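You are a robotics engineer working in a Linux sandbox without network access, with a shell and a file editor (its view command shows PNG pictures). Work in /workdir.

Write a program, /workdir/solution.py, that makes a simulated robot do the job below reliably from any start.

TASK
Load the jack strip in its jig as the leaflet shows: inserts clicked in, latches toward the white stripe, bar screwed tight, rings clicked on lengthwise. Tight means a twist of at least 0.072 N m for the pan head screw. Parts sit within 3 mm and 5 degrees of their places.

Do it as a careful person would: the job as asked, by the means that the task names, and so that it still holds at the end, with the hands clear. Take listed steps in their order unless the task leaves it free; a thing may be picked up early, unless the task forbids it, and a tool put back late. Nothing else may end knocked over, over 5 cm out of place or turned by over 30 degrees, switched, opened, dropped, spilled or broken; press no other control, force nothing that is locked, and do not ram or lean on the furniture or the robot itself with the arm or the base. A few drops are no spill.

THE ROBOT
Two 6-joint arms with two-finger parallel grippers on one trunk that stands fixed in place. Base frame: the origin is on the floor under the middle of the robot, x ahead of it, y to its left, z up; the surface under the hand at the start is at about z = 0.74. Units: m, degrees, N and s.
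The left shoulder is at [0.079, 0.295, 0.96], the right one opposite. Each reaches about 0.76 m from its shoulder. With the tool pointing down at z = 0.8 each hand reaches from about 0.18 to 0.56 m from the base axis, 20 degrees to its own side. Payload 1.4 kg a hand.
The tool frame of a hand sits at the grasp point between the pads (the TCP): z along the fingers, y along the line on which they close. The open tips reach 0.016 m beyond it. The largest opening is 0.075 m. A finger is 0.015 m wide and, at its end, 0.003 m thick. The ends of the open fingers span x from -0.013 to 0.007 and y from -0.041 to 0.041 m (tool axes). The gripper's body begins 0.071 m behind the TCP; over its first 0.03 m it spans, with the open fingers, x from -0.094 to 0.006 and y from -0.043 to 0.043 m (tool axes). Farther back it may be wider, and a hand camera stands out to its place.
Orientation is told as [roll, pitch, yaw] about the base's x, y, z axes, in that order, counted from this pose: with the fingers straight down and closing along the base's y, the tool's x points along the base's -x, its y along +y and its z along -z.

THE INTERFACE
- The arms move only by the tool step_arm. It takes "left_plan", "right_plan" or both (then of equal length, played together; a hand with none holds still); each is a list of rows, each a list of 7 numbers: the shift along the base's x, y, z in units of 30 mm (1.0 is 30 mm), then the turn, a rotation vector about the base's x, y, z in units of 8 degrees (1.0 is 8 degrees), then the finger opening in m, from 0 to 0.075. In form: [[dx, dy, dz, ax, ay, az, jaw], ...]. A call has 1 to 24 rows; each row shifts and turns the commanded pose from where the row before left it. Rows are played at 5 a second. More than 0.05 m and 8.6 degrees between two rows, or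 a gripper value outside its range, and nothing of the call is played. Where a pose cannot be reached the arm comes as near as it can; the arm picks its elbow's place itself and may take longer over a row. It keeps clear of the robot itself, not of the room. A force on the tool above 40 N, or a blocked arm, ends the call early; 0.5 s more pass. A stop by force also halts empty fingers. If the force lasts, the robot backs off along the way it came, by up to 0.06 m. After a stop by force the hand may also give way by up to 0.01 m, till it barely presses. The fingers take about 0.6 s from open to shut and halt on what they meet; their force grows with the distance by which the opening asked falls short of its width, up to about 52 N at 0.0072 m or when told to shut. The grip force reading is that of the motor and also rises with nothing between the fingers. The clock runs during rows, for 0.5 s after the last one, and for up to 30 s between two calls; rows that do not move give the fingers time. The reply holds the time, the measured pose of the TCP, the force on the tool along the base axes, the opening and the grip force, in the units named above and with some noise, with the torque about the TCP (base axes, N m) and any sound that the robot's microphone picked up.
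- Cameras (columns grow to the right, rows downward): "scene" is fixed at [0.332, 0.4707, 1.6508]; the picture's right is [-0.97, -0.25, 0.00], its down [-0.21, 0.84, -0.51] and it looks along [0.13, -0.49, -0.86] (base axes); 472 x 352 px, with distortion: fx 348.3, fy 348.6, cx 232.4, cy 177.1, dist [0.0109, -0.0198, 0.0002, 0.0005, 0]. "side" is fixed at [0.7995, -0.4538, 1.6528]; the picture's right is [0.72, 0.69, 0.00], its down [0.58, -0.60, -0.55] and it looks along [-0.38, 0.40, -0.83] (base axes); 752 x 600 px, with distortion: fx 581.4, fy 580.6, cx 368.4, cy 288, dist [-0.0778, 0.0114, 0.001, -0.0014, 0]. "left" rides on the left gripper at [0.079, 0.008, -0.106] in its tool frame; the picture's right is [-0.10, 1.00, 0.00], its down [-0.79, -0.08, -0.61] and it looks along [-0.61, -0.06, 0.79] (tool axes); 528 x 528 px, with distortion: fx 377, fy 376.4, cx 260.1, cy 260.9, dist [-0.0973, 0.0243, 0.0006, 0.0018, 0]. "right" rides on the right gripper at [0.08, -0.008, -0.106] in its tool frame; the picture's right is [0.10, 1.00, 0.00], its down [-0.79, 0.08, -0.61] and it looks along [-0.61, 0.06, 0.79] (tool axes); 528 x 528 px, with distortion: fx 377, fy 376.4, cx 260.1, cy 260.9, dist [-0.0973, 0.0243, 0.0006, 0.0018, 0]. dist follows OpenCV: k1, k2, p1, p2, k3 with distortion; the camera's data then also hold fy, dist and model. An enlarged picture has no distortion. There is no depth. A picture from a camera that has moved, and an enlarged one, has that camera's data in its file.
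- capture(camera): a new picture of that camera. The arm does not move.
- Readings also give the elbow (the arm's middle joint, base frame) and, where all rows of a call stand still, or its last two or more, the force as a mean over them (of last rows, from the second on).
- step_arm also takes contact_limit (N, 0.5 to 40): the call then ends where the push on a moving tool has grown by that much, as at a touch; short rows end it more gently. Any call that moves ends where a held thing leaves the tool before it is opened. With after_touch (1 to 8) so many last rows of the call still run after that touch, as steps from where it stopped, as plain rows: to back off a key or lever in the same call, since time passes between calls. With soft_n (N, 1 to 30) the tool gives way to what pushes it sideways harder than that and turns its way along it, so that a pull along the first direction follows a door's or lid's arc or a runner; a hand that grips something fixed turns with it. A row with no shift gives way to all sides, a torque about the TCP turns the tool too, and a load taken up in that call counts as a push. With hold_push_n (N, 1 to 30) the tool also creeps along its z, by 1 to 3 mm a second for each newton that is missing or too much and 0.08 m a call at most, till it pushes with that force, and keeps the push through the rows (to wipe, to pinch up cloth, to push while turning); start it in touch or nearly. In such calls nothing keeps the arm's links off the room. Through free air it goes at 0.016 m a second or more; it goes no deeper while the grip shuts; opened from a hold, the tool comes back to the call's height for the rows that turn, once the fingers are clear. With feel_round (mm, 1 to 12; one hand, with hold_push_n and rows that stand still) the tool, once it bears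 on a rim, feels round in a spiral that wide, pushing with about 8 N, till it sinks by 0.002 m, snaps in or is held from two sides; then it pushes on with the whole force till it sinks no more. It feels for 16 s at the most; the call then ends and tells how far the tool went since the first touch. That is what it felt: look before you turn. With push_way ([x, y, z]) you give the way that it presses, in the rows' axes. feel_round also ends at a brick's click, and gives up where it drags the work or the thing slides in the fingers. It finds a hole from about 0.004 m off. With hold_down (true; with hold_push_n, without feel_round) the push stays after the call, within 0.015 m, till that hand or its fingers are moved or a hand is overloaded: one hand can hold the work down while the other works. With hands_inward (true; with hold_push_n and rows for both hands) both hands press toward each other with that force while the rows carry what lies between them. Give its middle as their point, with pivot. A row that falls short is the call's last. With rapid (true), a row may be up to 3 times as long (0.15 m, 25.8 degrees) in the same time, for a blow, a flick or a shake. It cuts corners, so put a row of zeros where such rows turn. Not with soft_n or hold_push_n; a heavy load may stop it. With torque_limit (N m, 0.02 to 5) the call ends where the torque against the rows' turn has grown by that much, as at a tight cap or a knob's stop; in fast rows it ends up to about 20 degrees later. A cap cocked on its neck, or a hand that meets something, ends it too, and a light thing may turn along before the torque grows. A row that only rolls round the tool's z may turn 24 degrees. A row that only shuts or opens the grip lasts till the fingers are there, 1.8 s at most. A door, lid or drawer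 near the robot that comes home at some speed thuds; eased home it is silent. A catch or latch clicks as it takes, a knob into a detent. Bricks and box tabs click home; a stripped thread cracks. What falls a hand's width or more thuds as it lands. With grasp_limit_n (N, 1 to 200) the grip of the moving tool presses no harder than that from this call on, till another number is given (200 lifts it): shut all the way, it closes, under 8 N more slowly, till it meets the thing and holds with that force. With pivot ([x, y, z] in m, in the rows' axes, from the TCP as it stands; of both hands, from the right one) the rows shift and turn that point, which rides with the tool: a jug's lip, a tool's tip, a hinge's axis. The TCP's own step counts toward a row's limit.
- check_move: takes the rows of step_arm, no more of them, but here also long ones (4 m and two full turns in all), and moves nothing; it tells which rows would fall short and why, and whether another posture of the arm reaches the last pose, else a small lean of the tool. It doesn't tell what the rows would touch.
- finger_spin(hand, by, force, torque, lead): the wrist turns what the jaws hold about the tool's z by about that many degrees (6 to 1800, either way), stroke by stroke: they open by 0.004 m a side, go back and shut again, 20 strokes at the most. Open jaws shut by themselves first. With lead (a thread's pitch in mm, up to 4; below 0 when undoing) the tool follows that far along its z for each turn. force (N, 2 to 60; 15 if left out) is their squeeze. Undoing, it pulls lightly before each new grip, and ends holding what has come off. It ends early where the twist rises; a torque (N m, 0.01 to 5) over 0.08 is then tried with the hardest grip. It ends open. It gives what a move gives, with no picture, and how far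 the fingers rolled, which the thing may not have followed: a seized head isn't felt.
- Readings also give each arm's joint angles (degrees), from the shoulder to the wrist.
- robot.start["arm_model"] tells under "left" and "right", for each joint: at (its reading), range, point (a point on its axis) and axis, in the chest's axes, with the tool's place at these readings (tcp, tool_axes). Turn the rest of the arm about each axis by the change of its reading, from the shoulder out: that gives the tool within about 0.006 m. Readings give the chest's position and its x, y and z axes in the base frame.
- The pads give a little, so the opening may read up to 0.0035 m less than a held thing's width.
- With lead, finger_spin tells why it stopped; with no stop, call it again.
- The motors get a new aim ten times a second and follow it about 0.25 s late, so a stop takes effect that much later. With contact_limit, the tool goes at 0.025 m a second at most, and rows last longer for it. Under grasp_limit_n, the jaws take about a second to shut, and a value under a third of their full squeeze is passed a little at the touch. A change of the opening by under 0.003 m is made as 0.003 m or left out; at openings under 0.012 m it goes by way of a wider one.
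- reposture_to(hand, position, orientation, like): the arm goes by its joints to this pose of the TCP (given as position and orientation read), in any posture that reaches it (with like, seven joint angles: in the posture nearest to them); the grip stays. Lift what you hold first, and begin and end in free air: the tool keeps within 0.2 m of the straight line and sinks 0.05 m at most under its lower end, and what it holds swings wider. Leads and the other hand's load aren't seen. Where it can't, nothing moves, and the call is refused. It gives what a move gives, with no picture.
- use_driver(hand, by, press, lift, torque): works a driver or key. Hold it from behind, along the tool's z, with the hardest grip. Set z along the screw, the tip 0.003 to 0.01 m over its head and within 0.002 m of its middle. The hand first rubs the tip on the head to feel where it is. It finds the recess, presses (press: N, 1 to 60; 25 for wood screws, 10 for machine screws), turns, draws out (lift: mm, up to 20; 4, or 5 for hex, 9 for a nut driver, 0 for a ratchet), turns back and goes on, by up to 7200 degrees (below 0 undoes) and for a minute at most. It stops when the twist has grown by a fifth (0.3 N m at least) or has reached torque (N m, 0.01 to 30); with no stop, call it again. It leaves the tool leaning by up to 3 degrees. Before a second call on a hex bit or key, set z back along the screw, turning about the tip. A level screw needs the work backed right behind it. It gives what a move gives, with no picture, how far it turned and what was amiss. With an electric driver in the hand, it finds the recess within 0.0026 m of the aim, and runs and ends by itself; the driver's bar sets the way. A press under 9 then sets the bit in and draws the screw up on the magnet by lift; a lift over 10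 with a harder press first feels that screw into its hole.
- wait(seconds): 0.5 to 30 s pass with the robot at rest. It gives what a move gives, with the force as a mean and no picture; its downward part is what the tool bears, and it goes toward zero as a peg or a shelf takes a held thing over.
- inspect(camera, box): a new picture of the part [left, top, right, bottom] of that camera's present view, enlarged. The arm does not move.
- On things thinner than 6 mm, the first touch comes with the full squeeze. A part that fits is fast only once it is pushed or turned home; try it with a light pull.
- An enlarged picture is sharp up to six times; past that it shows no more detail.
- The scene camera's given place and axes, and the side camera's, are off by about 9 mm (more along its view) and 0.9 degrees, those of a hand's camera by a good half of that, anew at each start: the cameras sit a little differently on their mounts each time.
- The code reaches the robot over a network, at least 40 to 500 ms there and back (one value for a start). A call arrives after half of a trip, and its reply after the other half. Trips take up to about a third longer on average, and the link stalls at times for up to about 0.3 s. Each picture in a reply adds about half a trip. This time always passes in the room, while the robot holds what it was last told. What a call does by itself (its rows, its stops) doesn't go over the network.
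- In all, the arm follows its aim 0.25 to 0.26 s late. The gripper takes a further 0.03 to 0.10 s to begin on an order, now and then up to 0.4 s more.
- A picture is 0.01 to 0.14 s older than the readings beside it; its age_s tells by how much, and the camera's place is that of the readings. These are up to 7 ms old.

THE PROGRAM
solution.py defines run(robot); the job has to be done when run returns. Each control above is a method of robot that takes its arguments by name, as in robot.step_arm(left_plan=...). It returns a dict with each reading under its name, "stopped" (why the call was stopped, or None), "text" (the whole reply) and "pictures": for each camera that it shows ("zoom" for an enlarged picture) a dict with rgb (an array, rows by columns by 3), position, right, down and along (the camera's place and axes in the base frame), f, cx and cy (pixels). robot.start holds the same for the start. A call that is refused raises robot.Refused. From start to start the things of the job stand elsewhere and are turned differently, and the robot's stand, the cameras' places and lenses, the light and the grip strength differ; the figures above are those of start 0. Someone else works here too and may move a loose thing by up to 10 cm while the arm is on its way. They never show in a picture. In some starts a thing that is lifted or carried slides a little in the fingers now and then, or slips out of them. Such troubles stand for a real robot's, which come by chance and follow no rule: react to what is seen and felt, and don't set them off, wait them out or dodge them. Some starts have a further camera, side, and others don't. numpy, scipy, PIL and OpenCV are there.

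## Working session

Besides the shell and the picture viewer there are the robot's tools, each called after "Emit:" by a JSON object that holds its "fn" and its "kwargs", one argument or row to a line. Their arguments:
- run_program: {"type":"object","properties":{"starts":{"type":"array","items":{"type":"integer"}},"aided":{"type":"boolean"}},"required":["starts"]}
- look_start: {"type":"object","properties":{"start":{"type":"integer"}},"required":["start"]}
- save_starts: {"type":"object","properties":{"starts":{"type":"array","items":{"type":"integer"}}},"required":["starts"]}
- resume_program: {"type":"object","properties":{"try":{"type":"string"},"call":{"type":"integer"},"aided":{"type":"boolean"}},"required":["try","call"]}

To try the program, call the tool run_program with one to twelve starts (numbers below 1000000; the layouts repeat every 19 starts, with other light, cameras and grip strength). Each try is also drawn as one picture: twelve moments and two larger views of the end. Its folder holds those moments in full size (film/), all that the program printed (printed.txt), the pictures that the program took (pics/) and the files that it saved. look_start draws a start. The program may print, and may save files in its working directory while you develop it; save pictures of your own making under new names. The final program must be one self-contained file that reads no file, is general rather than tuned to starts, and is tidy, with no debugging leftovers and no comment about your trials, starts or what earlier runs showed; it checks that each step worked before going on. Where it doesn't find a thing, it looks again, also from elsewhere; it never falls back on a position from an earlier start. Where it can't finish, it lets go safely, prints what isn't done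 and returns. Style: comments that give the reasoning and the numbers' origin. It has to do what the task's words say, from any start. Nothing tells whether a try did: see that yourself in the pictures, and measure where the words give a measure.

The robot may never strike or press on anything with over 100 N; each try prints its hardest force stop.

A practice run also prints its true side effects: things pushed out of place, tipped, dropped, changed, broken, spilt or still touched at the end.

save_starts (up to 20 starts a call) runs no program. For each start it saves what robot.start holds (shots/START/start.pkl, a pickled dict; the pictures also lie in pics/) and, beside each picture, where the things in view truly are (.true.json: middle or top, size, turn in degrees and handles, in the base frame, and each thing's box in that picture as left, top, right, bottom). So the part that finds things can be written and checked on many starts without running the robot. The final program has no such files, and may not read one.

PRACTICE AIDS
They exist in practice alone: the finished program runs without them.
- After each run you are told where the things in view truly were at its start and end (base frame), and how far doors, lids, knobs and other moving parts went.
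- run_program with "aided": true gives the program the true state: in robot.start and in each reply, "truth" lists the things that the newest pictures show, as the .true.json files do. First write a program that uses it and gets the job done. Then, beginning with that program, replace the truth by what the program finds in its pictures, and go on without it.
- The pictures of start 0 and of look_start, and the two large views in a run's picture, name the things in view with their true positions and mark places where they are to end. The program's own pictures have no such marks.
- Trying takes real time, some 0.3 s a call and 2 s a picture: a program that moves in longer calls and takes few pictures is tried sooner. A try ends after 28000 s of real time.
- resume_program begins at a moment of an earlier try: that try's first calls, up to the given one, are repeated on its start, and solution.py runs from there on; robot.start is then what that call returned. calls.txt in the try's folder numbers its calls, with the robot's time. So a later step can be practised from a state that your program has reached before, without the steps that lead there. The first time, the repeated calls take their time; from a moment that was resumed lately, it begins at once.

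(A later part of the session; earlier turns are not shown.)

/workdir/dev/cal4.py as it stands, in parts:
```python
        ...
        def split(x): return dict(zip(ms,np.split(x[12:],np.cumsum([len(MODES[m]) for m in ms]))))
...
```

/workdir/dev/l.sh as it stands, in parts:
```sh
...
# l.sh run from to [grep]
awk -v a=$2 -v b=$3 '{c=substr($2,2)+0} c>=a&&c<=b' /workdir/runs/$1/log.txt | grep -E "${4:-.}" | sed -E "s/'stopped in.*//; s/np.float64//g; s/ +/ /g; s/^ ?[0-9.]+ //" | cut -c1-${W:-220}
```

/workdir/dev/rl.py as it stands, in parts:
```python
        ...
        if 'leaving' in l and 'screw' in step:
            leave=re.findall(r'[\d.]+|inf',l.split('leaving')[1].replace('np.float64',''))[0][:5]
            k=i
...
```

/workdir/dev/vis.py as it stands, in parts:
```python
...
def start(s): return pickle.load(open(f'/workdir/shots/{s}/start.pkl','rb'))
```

View /workdir/runs/035_start96/film.png

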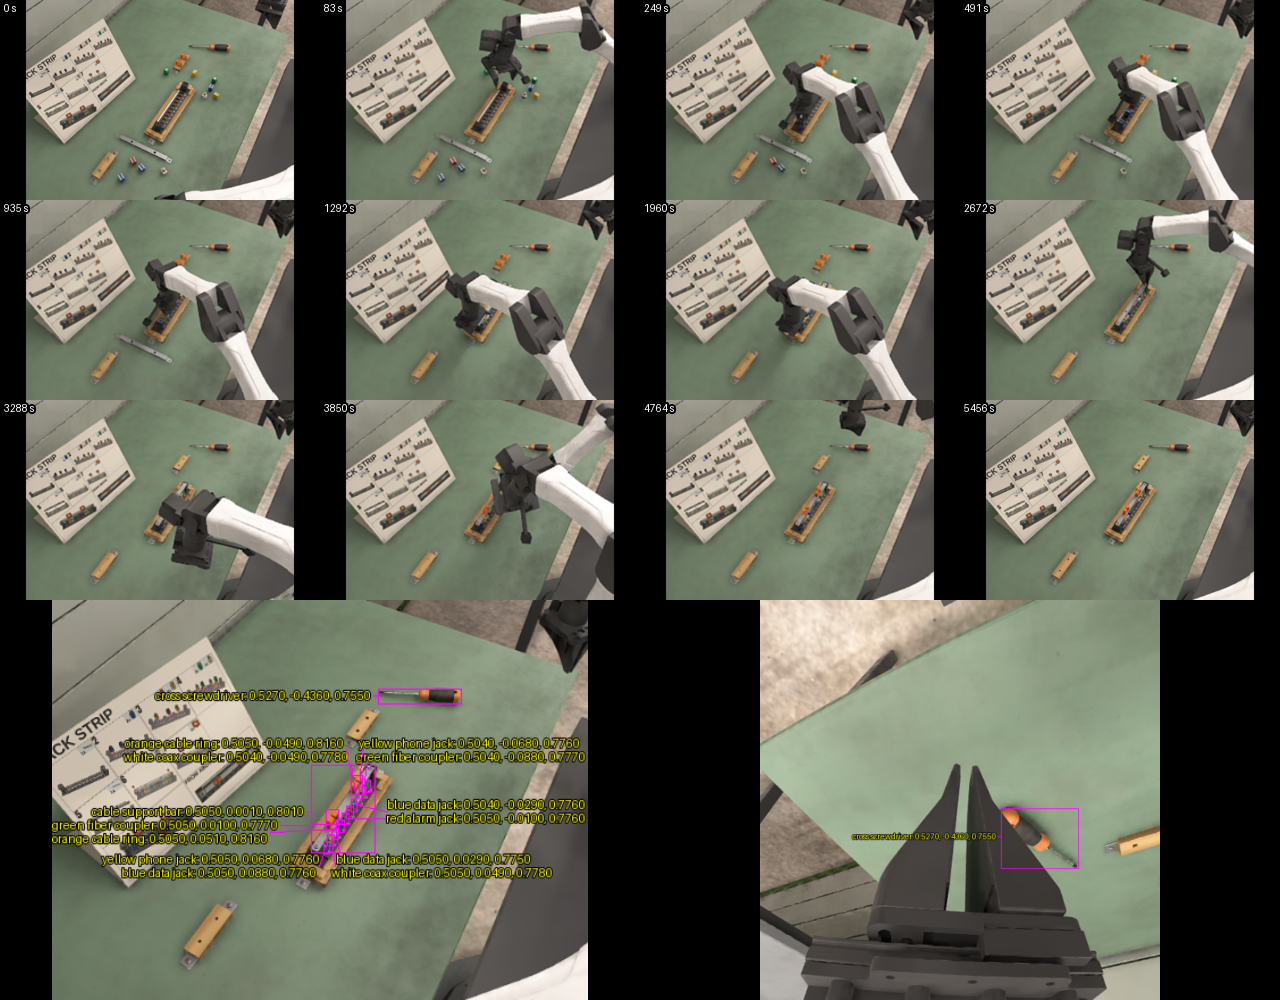

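```bash
cd /workdir/runs/035_start96 && ls pics | head -6; python3 - <<'EOF'
import re,glob,os
calls=[l.split() for l in open('calls.txt')]
files=sorted(glob.glob('pics/*_zoom.png'),key=lambda f:int(os.path.basename(f).split('_')[0]))
z=[(int(c[0]),float(c[1])) for c in calls if c[3]=='inspect']
print(len(files),len(z))
import json
for f,(c,t) in zip(files,z):
    if 930<t<1330:
        j=json.load(open(f.replace('.png','.json')))
        print(os.path.basename(f)[:3],c,t,[round(x,3) for x in j['position']],round(j.get('f',j.get('fx',0))),end=' | ')
EOF
```

```text
000_left.json
000_left.png
000_right.json
000_right.png
000_scene.json
000_scene.png
789 789
573 522 930.8 [0.527, 0.161, 0.886] 813 | 575 524 932.9 [0.527, 0.16, 0.885] 813 | 578 526 935.2 [0.527, 0.161, 0.882] 813 | 591 539 963.0 [0.449, -0.233, 0.9] 922 | 596 544 968.8 [0.452, -0.229, 0.899] 1456 | 599 547 976.8 [0.503, -0.146, 0.929] 823 | 601 549 978.9 [0.504, -0.144, 0.932] 816 | 603 551 981.0 [0.502, -0.144, 0.929] 816 | 605 553 983.2 [0.503, -0.141, 0.934] 816 | 608 555 985.3 [0.502, -0.141, 0.931] 816 | 610 557 988.4 [0.501, -0.141, 0.906] 816 | 612 559 990.0 [0.501, -0.142, 0.904] 816 | 614 561 991.5 [0.501, -0.142, 0.904] 816 | 616 563 993.2 [0.501, -0.142, 0.906] 816 | 618 565 994.7 [0.503, -0.142, 0.909] 816 | 620 567 996.2 [0.501, -0.143, 0.904] 816 | 623 570 999.1 [0.502, -0.144, 0.901] 816 | 625 572 1000.8 [0.502, -0.143, 0.897] 816 | 638 585 1025.8 [0.53, 0.297, 0.986] 406 | 641 588 1033.2 [0.399, 0.203, 0.838] 346 | 648 594 1039.4 [0.396, 0.204, 0.833] 346 | 656 602 1053.8 [0.314, 0.27, 0.989] 707 | 658 604 1060.7 [0.395, 0.139, 1.014] 346 | 660 606 1063.5 [0.405, 0.197, 1.012] 424 | 662 608 1069.1 [0.463, 0.05, 0.927] 406 | 665 611 1076.7 [0.433, 0.245, 0.832] 346 | 672 618 1086.0 [0.316, 0.27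, 0.988] 704 | 675 620 1093.0 [0.41, 0.204, 1.012] 346 | 677 622 1095.6 [0.408, 0.2, 1.011] 424 | 679 624 1101.2 [0.464, 0.05, 0.926] 406 | 682 627 1108.7 [0.433, 0.246, 0.831] 346 | 689 634 1118.1 [0.313, 0.272, 0.988] 710 | 691 636 1125.1 [0.41, 0.206, 1.014] 346 | 693 638 1127.7 [0.407, 0.2, 1.011] 424 | 695 640 1133.3 [0.464, 0.051, 0.926] 404 | 698 643 1140.8 [0.434, 0.246, 0.832] 346 | 705 650 1150.3 [0.314, 0.271, 0.987] 705 | 708 652 1157.2 [0.409, 0.205, 1.012] 346 | 710 654 1159.8 [0.408, 0.2, 1.011] 423 | 712 656 1165.5 [0.456, 0.05, 0.934] 406 | 715 659 1173.3 [0.428, 0.244, 0.836] 346 | 720 664 1178.7 [0.427, 0.244, 0.831] 346 | 723 667 1186.5 [0.521, 0.134, 0.889] 346 | 726 670 1194.5 [0.293, -0.253, 1.05] 789 | 728 672 1196.5 [0.524, 0.129, 0.889] 346 | 729 673 1197.7 [0.293, -0.253, 1.05] 785 | 731 675 1199.6 [0.526, 0.127, 0.89] 346 | 732 676 1200.8 [0.293, -0.253, 1.05] 782 | 734 678 1202.6 [0.526, 0.126, 0.884] 346 | 735 679 1203.8 [0.293, -0.253, 1.05] 789 | 737 681 1205.4 [0.527, 0.126, 0.884] 346 | 738 682 1206.6 [0.293, -0.253, 1.05] 787 | 740 684 1209.3 [0.525, 0.127, 0.876] 346 | 741 685 1210.0 [0.293, -0.252, 1.05] 793 | 747 691 1216.5 [0.293, -0.252, 1.05] 793 | 753 696 1233.5 [0.494, 0.369, 0.876] 514 | 754 697 1234.0 [0.494, 0.369, 0.876] 2225 | 760 703 1240.2 [0.499, 0.367, 0.852] 2234 | 762 705 1242.5 [0.499, 0.367, 0.851] 2231 | 764 707 1244.6 [0.5, 0.367, 0.851] 2231 | 766 709 1246.1 [0.499, 0.367, 0.851] 2234 | 769 712 1248.5 [0.5, 0.365, 0.851] 2227 | 771 714 1250.3 [0.499, 0.365, 0.85] 2231 | 773 716 1252.5 [0.501, 0.365, 0.851] 2256 | 775 718 1254.8 [0.501, 0.365, 0.876] 2154 | 778 721 1263.5 [0.521, 0.229, 0.914] 991 | 779 722 1264.5 [0.521, 0.229, 0.914] 2183 | 781 724 1266.1 [0.522, 0.225, 0.914] 996 | 782 725 1267.4 [0.522, 0.225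, 0.914] 2183 | 784 727 1269.0 [0.523, 0.225, 0.914] 996 | 785 728 1270.0 [0.523, 0.225, 0.914] 2183 | 787 730 1271.7 [0.523, 0.225, 0.909] 996 | 788 731 1273.0 [0.523, 0.225, 0.909] 2183 | 790 733 1275.5 [0.522, 0.224, 0.899] 996 | 801 743 1294.1 [0.508, 0.033, 0.941] 1086 | 802 744 1294.8 [0.508, 0.033, 0.941] 2229 | 803 745 1295.6 [0.508, 0.033, 0.941] 2227 | 
```

```bash
cd /workdir/runs/035_start96 && python3 - <<'EOF'
import cv2,numpy as np,glob
ims=[]
for n in (638,641,648,660,665,677,682,710,715,720,723,747):
    im=cv2.imread(glob.glob(f'pics/{n}_zoom.png')[0])[::-1,::-1].copy();im=cv2.resize(im,(480,480));cv2.putText(im,str(n),(3,18),0,.7,(0,255,255),2);ims.append(im)
cv2.imwrite('/workdir/pics/m.png',np.vstack([np.hstack(ims[i:i+4]) for i in range(0,12,4)]))
EOF
sed -n 583,612p calls.txt | tr '\n' ';'
```

```text
583 1024.1 s step_arm;584 1025.7 s step_arm;585 1025.8 s inspect;586 1031.7 s step_arm;587 1033.1 s step_arm;588 1033.2 s inspect;589 1034.3 s step_arm;590 1035.3 s step_arm;591 1036.2 s step_arm;592 1037.7 s step_arm;593 1039.3 s step_arm;594 1039.4 s inspect;595 1044.3 s step_arm;596 1045.5 s step_arm;597 1046.9 s step_arm;598 1047.7 s step_arm;599 1048.9 s step_arm;600 1049.7 s reposture_to;601 1053.7 s step_arm;602 1053.8 s inspect;603 1060.6 s step_arm;604 1060.7 s inspect;605 1063.4 s step_arm;606 1063.5 s inspect;607 1069.0 s step_arm;608 1069.1 s inspect;609 1075.1 s step_arm;610 1076.7 s step_arm;611 1076.7 s inspect;612 1078.1 s step_arm;
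```

View /workdir/pics/m.png

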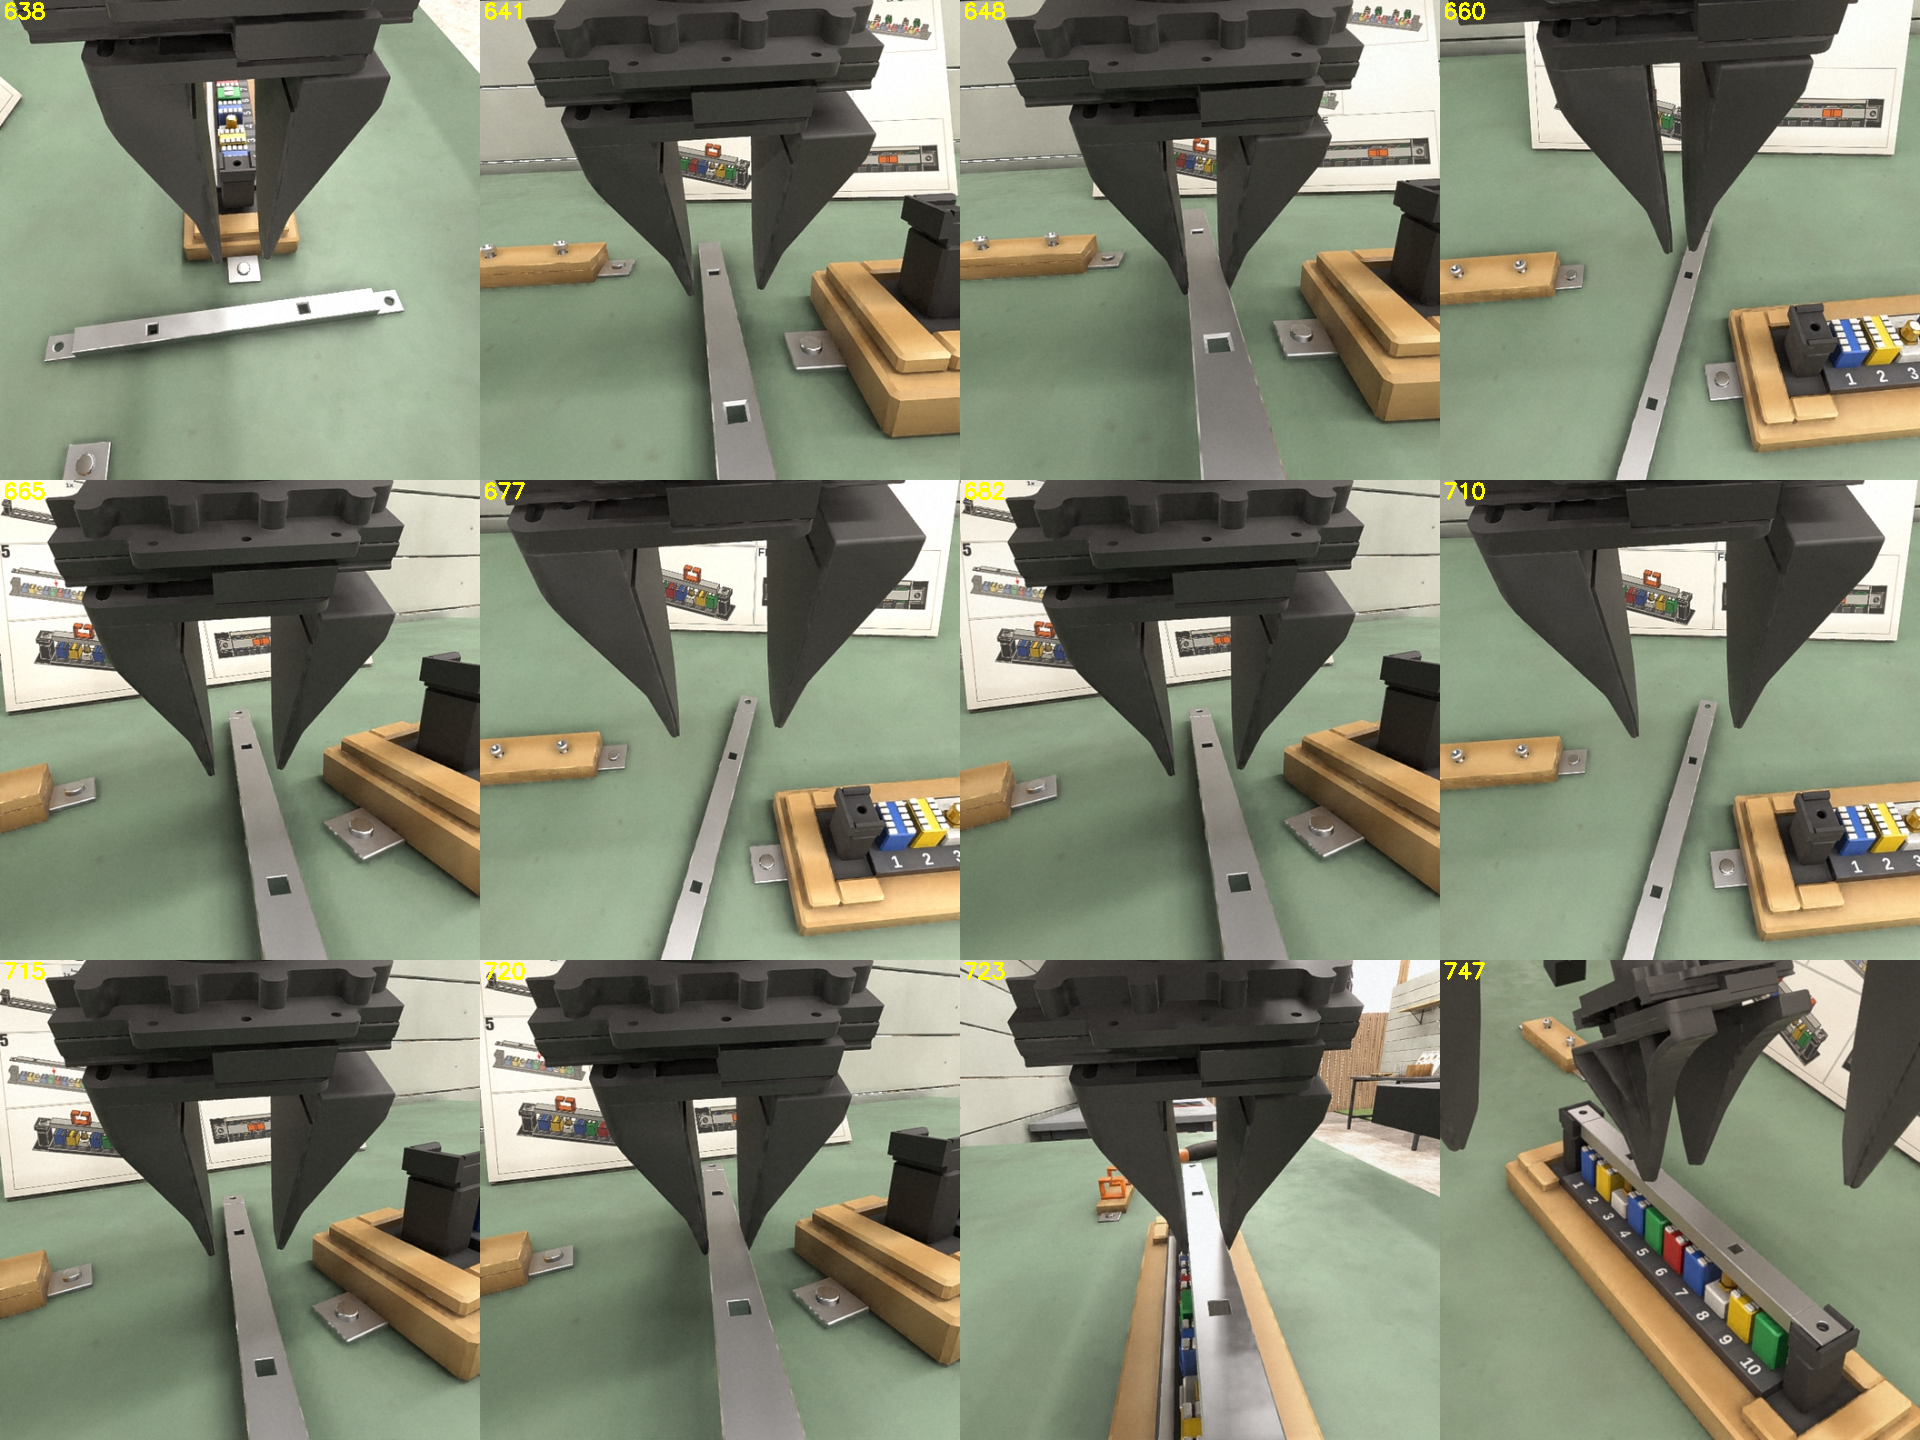

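```bash
cd /workdir && grep -lE "stopped on its way|slipped out" runs/*/printed.txt | while read f; do echo "$f: $(grep -hE 'stopped on its way|slipped out' $f | head -3 | tr '\n' ';')"; done; grep -hoE "stopped in row [0-9]+ \([a-z ]+\): [^\[]*" runs/0[12]*/log.txt runs/03*/log.txt | sed -E 's/row [0-9]+/row N/; s/[0-9.]+/#/g' | cut -c1-110 | sort | uniq -c | sort -rn | head; ls dev/e2*.py; cat dev/e25.py; cat build.py
cat > solution.py <<'EOF'
def run(robot):
    print(sorted(robot.start))
    print(robot.start["text"])
    print(robot.start["stopped"])
EOF
```

```text
runs/015_start25/printed.txt: the right arm was stopped on its way;
runs/019_start38/printed.txt: the bar: the left arm was stopped on its way;
runs/021_start51/printed.txt: the bar: it slipped out of the fingers;
runs/022_start58/printed.txt: the blue insert in port 1: the left arm was stopped on its way;
runs/025_start50/printed.txt:     raise Trouble(f"the {arm.side} arm was stopped on its way");<run_path>.Trouble: the left arm was stopped on its way;
runs/025_start56/printed.txt:     raise Trouble(f"the {arm.side} arm was stopped on its way");<run_path>.Trouble: the left arm was stopped on its way;
runs/025_start58/printed.txt:     raise Trouble(f"the {arm.side} arm was stopped on its way");<run_path>.Trouble: the left arm was stopped on its way;
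runs/032_start66/printed.txt: the bar: the left arm was stopped on its way;
runs/032_start72/printed.txt: the bar: the left arm was stopped on its way;
runs/035_start96/printed.txt: the bar: the left arm was stopped on its way;
    526 stopped in row N (right hand): the torque grew by the amount asked; the commanded pose is now the measured one
    292 stopped in row N (left hand): the torque grew by the amount asked; the commanded pose is now the measured one'
    292 stopped in row N (left hand): the torque grew by the amount asked; the commanded pose is now the measured one 
    186 stopped in row N (left hand): it sank and bears again, or is held from two sides; the commanded pose is now th
    122 stopped in row N (right hand): it sank and bears again, or is held from two sides; the commanded pose is now t
     78 stopped in row N (left hand): the force on the tool passed its limit at # N (the readings are from after the s
     20 stopped in row N (left hand): the arm was blocked (hand on something outside); the commanded pose is now the m
     16 stopped in row N (right hand): the force on the tool passed its limit at # N (the readings are from after the 
      8 stopped in row N (left hand): the held thing left the tool; the commanded pose is now the measured one']
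      8 stopped in row N (left hand): the held thing left the tool; the commanded pose is now the measured one 
dev/e2.py
dev/e20.py
dev/e21.py
dev/e22.py
dev/e23.py
dev/e24.py
dev/e25.py
class J2(Job):
    tries = 0
    def pinch_head(self, arm, screw, tool):
        for k in range(3):
            t = super().pinch_head(arm, screw, tool)
            if k == 2 or screw.base is self.strip: return t
            log('AGAIN')
            arm.grip(HEAD + 2 * ROOMY, rest=2); arm.move(shift(z=25 * MM) @ tool, pace=10); arm.move(shift(z=10 * MM) @ tool, pace=10)
            arm.correct(tool, pace=5); arm.settle(tool, (1.5, 0.8, 1.0))
    def recover(self, step):
        self.tries += 1
        if self.tries > 3:
            raise RuntimeError('enough')
        super().recover(step)
    def tighten(self, screw, post):
        arm, yaws = self.stroke_yaws(post)
        self.measure_head(arm, screw, post, crosswise(yaws))
def run(robot):
    robot = Recorder(robot); job = J2(robot)
    S = leaflet()
    def step(name): return next(s for s in S if s.name.endswith(name))
    try:
        job.calibrate(); job.survey()
        job.install(step('bar'))
        job.install(step('left screw'))
        job.install(step('right screw'))
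    except Exception as trouble:
        print(repr(trouble))
    robot.save(); job.stand_down(); robot.save()
import sys,glob
# build.py [final | dev/eN.py]
a=sys.argv[1] if len(sys.argv)>1 else ''
t=''.join(open(f).read() for f in sorted(glob.glob('/workdir/src/*.py')))
if a=='final': t=''.join(l for l in t.splitlines(True) if not l.rstrip().endswith('#DEV'))
elif a: t+=open(a).read()
compile(t,'solution.py','exec');open('/workdir/solution.py','w').write(t);print(t.count('\n'),'lines')
```

Emit:
{"fn": "resume_program", "kwargs": {
  "try": "035_start96",
  "call": 595
}}

```text
start 96: the program ran to its end; ended at 1044 s after 0 calls; force stops 1, the hardest at 42 N; side effects: none; picture: runs/036_start96/film.png
truly, at the start (base frame, m): cable support bar middle [0.518, 0.201, 0.746], turned 3.0 degrees; blue data jack middle [0.475, 0.277, 0.755], turned -111.0 degrees; yellow phone jack middle [0.374, -0.161, 0.755], turned -98.0 degrees; white coax coupler middle [0.403, 0.245, 0.757], turned -115.0 degrees; blue data jack middle [0.411, -0.19, 0.755], turned 4.0 degrees; green fiber coupler middle [0.415, -0.238, 0.756], turned -100.0 degrees; red alarm jack middle [0.516, 0.27, 0.755], turned 59.0 degrees; blue data jack middle [0.517, 0.343, 0.755], turned -114.0 degrees; white coax coupler middle [0.419, -0.14, 0.757], turned -69.0 degrees; yellow phone jack middle [0.511, -0.232, 0.755], turned 4.0 degrees; green fiber coupler middle [0.627, -0.174, 0.756], turned -97.0 degrees; pan head screw middle [0.6, 0.36, 0.757], turned -90.0 degrees; orange cable ring middle [0.6, -0.245, 0.762], turned 0.0 degrees; orange cable ring middle [0.6, -0.295, 0.762], turned 0.0 degrees; cross screwdriver middle [0.527, -0.436, 0.755], turned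 23.0 degrees
truly, at the end (base frame, m): 
['arm_model', 'chest axes', 'chest position', 'clock', "left joints allow a turn about the tool's z of", 'left_contact_force', 'left_elbow', 'left_ft_torque', 'left_grasp_force', 'left_joint angles', 'left_opening', 'left_orientation', 'left_position', 'pictures', 'right_contact_force', 'right_elbow', 'right_ft_torque', 'right_grasp_force', 'right_joint angles', 'right_opening', 'right_orientation', 'right_position', 'stopped', 'stopped in row 17 (left hand)', 'stops so far', 'text']
clock: 1044.3
left_position: [0.5275, 0.1342, 0.8459]
left_orientation: [0.4, -20.0, -33.8]
left_contact_force: [-1.2, 0.6, 0.9]
left_ft_torque: [0.02, 0.01, 0.01]
left_opening: 0.0
left_grasp_force: 35.5
left_joint angles: [19.2, 46.1, 0.0, 70.5, 43.9, 85.5, -13.7]
left_elbow: [0.2589, 0.231, 1.1432]
right_position: [0.2271, -0.4548, 0.9482]
right_orientation: [-1.3, -1.8, -34.1]
right_contact_force: [0.3, 0.1, -0.3]
right_ft_torque: [0.02, -0.01, 0.01]
right_opening: 0.0154
right_grasp_force: 0.1
right_joint angles: [-40.7, -1.4, 0.0, 113.0, 66.5, 91.1, -6.6]
right_elbow: [0.0701, -0.3089, 1.2239]
left joints allow a turn about the tool's z of: [100.0, -130.0]
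chest position: [-0.0001, 0.0001, 0.96]
chest axes: [[1.0, 0.0, 0.0], [0.0, 1.0, 0.0], [0.0, 0.0, 1.0]]
stops so far: 1, the hardest at 42 N
stopped in row 17 (left hand): the held thing left the tool; the commanded pose is now the measured one
stopped in row 17 (left hand): the held thing left the tool; the commanded pose is now the measured one
```

```bash
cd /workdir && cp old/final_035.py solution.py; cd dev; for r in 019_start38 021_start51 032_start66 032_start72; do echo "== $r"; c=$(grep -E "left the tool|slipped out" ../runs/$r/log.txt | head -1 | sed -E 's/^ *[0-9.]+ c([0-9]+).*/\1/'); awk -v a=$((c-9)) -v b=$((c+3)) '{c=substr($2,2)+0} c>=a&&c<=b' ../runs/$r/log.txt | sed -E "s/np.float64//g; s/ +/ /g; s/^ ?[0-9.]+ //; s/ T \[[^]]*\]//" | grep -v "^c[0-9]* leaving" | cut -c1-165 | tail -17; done
```

```text
== 019_start38
c548 fit spot p316 bar [-44. 203.8 -29.9 -1. 0.4 91.6] 0.73 [-0.17 -0.88 -0.07 -0.87 -0.52 0.33]
c549 mv l 2 [-49.7 203.5 -0.3] lag [-0.5 -0.5 1.8 0.2 0.1 -0.4] F [-0.5 0.6 1.6] jaw 28.10 0.10 
c550 mv l 3 [-48.6 203.9 -11.2] lag [ 0.4 -0.3 1.6 0.3 -0. -0.4] F [ 2.1 -0.8 0. ] jaw 28.10 0.00 
c550 at grip [ 0.58 -0.04 0.87 0.2 -0.09 -0.13]
c551 mv l 4 [-48.6 202.9 -11.8] lag [ 0.4 -1.3 1. 0.2 -0. -0.2] F [-2.9 0.8 0.6] jaw 15.40 52.40 
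c551 gripped [ 0.59 -1.05 0.27 0.11 -0.09 0.03]
c552 TRUE cable support bar [0.458, 0.204, 0.768] 1.00 0
c552 mv l 5 [-50.6 203.6 11.8] lag [-1.4 -0.4 -1.1 0.1 0.3 0. ] F [ 2.5 -1.3 -3.5] jaw 15.40 52.10 
c553 fit held p317 bar [-46.3 203.3 -7.2 -0.3 0.2 91.4] 0.67 [ 0.56 -0.05 0.31 -0.27 -0.07 0.29] [ 4.16 -0.05 18.64]
c553 travel left height 72.91
c554 TRUE cable support bar [0.459, 0.2, 0.746] 1.00 0
c554 mv l 25 [-47.4 202.2 72.5] lag [-51. 199.1 5. 0.8 0.2 91. ] F [ 0.5 0.1 -1.2] jaw 0.00 40.00 stopped in row 3 (left hand): the held thing left the tool; the com
c554 TROUBLE the left arm was stopped on its way
c554 STEP the bar 1
c555 mv l 3 [-47.4 202.2 72.5] lag [ 0. -0. 0. 0. 0. 0.] F [0.3 0.4 0. ] jaw 0.00 39.50 
c556 mv l 3 [-47.4 202.3 72.5] lag [0. 0.1 0. 0. 0. 0. ] F [0.2 0.2 0.6] jaw 5.90 0.10 
c557 mv l 1 [-47.6 202.6 73.8] lag [-0.2 0.5 -1.7 0. 0.1 0. ] F [ 0. 0.4 -1.7] jaw 5.90 0.10 
== 021_start51
c519 fit bar p298 bar [ 13.2 198.6 -30.1 0.2 0. 102.2] 0.62 [ 2.65 1.12 5.87 0.1 -0.18 -0.07]
c519 travel left height 12.82
c520 mv l 23 [ 6.5 196.9 11.8] lag [-1.7 -0.6 -1.1 0.2 0.6 -0.5] F [-0.5 0.7 -1.2] jaw 28.30 0.00 
c521 fit spot p299 bar [ 15.4 197. -31. 0.1 -0.3 102.5] 0.66 [ 2.26 -1.59 -0.89 0.16 -0.28 0.3 ]
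c522 mv l 2 [ 10.1 195.9 -0.8] lag [-0.3 0. 2.3 -0.3 0.2 -0.3] F [-0.3 0.4 2.3] jaw 28.30 0.10 
c523 mv l 3 [ 10.8 195.5 -12.6] lag [ 0.2 -0.4 1.8 -0.2 0.3 -0.3] F [ 4.3 -0.9 2.9] jaw 28.30 0.00 
c523 at grip [ 0.38 -0.38 0.52 -0.06 0.18 -0.18]
c524 TRUE cable support bar [0.521, 0.199, 0.746] 12.00 0
c524 mv l 4 [ 10.5 196.5 -13. ] lag [-0.1 0.6 1.4 0.1 0.1 -0.1] F [-4.8 2.3 3. ] jaw 15.30 58.30 
c524 gripped [0.09 0.62 0.08 0.24 0.02 0.05]
c525 TRUE cable support bar [0.519, 0.2, 0.746] 12.00 0
c525 mv l 5 [ 10.1 197. 8.8] lag [-0.3 1.1 -3.1 0.3 0. 0.1] F [ 3.1 -1.2 0.1] jaw 0.00 40.10 stopped in row 5 (left hand): the held thing left the tool; the commande
c525 TROUBLE it slipped out of the fingers
c525 STEP the bar 1
c526 mv l 3 [ 10.1 197. 8.8] lag [ 0. -0. 0. 0. 0. 0.] F [ 3. -1.3 -0.8] jaw 0.00 40.80 
c527 mv l 3 [ 10.1 197.2 8.9] lag [ 0. 0.2 0.1 -0. 0.1 0. ] F [-0.1 0.6 -1.5] jaw 6.00 0.10 
c528 mv l 1 [ 9.6 196.8 10.1] lag [-0.5 -0.1 -1.7 -0. 0.2 -0.1] F [ 0.4 0.3 -3.3] jaw 6.00 0.00 
== 032_start66
c87 mv l 1 [ -6.1 220.1 -13.4] lag [-1.5 1.3 0.6 0.3 0.2 -0. ] F [-2.6 0.2 2.4] jaw 28.50 0.00 
c87 at grip [-0.76 0.48 0.13 0.15 0.15 0.02]
c88 TRUE cable support bar [0.502, 0.224, 0.746] 6.00 0
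c88 mv l 4 [ -6.1 220.8 -13.5] lag [-1.5 2. 0.5 0.6 0.2 -0.1] F [0.4 0.4 3.5] jaw 15.40 53.30 
c88 gripped [-0.75 1.18 0.02 0.44 0.09 -0.05]
c89 TRUE cable support bar [0.5, 0.224, 0.766] 6.00 0
c89 mv l 5 [ -7.2 221.4 8.1] lag [-1.9 1.8 -3.3 0.3 0.1 -0. ] F [-0.9 1.2 -3.4] jaw 15.40 53.20 
c90 TRUE cable support bar [0.501, 0.224, 0.767] 6.00 0
c90 fit held p44 bar [ -0.8 221.8 -9.6 -0.9 1.1 96.2] 0.61 [-0.21 0.02 0.6 -0.04 0.04 -0.09] [ 2.19 0.02 19.25]
c90 travel left height 81.44
c91 TRUE cable support bar [0.502, 0.226, 0.746] 6.00 0
c91 mv l 37 [ -5.8 221.1 74.7] lag [ -4.1 212.9 9.1 -0.3 -0.6 96.4] F [ 0.4 -0.9 -1.2] jaw 0.00 40.60 stopped in row 7 (left hand): the held thing left the tool; the
c91 TROUBLE the left arm was stopped on its way
c91 STEP the bar 1
c92 mv l 3 [ -5.8 221.1 74.8] lag [ 0. -0. 0.1 0. 0. 0. ] F [-0.2 -0.3 -1. ] jaw 0.00 41.10 
c93 mv l 3 [ -5.8 221.2 74.7] lag [0. 0.1 0. 0. 0. 0. ] F [-0.2 0.1 -0.6] jaw 6.00 0.00 
c94 mv l 1 [ -5.9 220.9 75.8] lag [-0.1 -0.1 -2. -0. 0. 0. ] F [-0.8 0. -2.7] jaw 6.00 0.10 
== 032_start72
c85 fit spot p43 bar [ 66.6 192.4 -29.8 0.5 0.5 -107.9] 0.68 [ 0.25 1.1 -0.63 0.03 0.08 0.41]
c86 mv l 2 [ 61.1 194.7 0.4] lag [-0.6 0.9 2.3 0.2 0.1 -0. ] F [-0.5 -0.3 0.4] jaw 28.30 0.00 
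c87 mv l 3 [ 61.1 193.8 -12. ] lag [-1. 0.5 1.2 0.3 0.1 -0.1] F [-4.8 1.2 2. ] jaw 28.30 0.10 
c87 at grip [-0.65 0.06 -0.1 0.22 0.09 -0.1 ]
c88 mv l 4 [ 61. 193.7 -12. ] lag [-1.1 0.4 1.2 -0.1 0.2 -0.1] F [ 2.1 -1.6 2. ] jaw 15.30 51.10 
c88 gripped [-0.75 -0.03 -0.11 -0.16 0.12 -0.07]
c89 TRUE cable support bar [0.568, 0.193, 0.765] -18.00 1
c89 mv l 5 [ 58.7 194.1 8.6] lag [-3.1 0.3 -4.4 -0.1 0.5 -0.1] F [ 1.8 -0.8 -4. ] jaw 15.30 51.30 
c90 fit held p44 bar [ 64. 192.6 -8.8 -0.1 0.9 -107.9] 0.57 [-0.08 -0.12 -0.39 -0.03 0.18 -0.06] [ 2.18 -0.12 18.15]
c90 travel left height 83.07
c91 TRUE cable support bar [0.571, 0.195, 0.746] -19.00 0
c91 mv l 31 [ 61.8 193.4 55.9] lag [ 60.3 186.8 -11.2 2.7 -0.1 71.8] F [ 5.1 -1.8 -0.6] jaw 0.00 36.30 stopped in row 4 (left hand): the held thing left the tool; th
c91 TROUBLE the left arm was stopped on its way
c91 STEP the bar 1
c92 mv l 3 [ 61.7 193.4 55.9] lag [-0.1 -0. 0. 0. 0.1 -0. ] F [ 4.2 -0.4 -0.4] jaw 0.00 36.50 
c93 mv l 3 [ 62.3 193. 56.5] lag [ 0.5 -0.4 0.6 0. 0. -0.1] F [-4.4 1. -0.3] jaw 6.10 0.10 
c94 mv l 1 [ 61.6 193.6 57.2] lag [ 0.1 0. -1.1 0. 0. -0.1] F [ 3. -0.3 -1.9] jaw 6.10 0.00 
```

```bash
cd /workdir && cmp solution.py old/final_035.py && echo same && wc -l solution.py && ls && ls src old | head -60
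```

```text
same
2250 solution.py
build.py
dev
e.py
ed.py
mont.py
old
pics
runs
shots
solution.py
src
start0
tr.py
old:
final_030.py
final_035.py
src1
src10
src11
src2
src3
src4
src5
src6
src7
src8
src9

src:
00_head.py
05_dev.py
10_geometry.py
20_shapes.py
30_parts.py
40_vision.py
45_colours.py
50_arm.py
60_ground.py
70_bench.py
80_plans.py
85_hands.py
90_job.py
95_run.py
```

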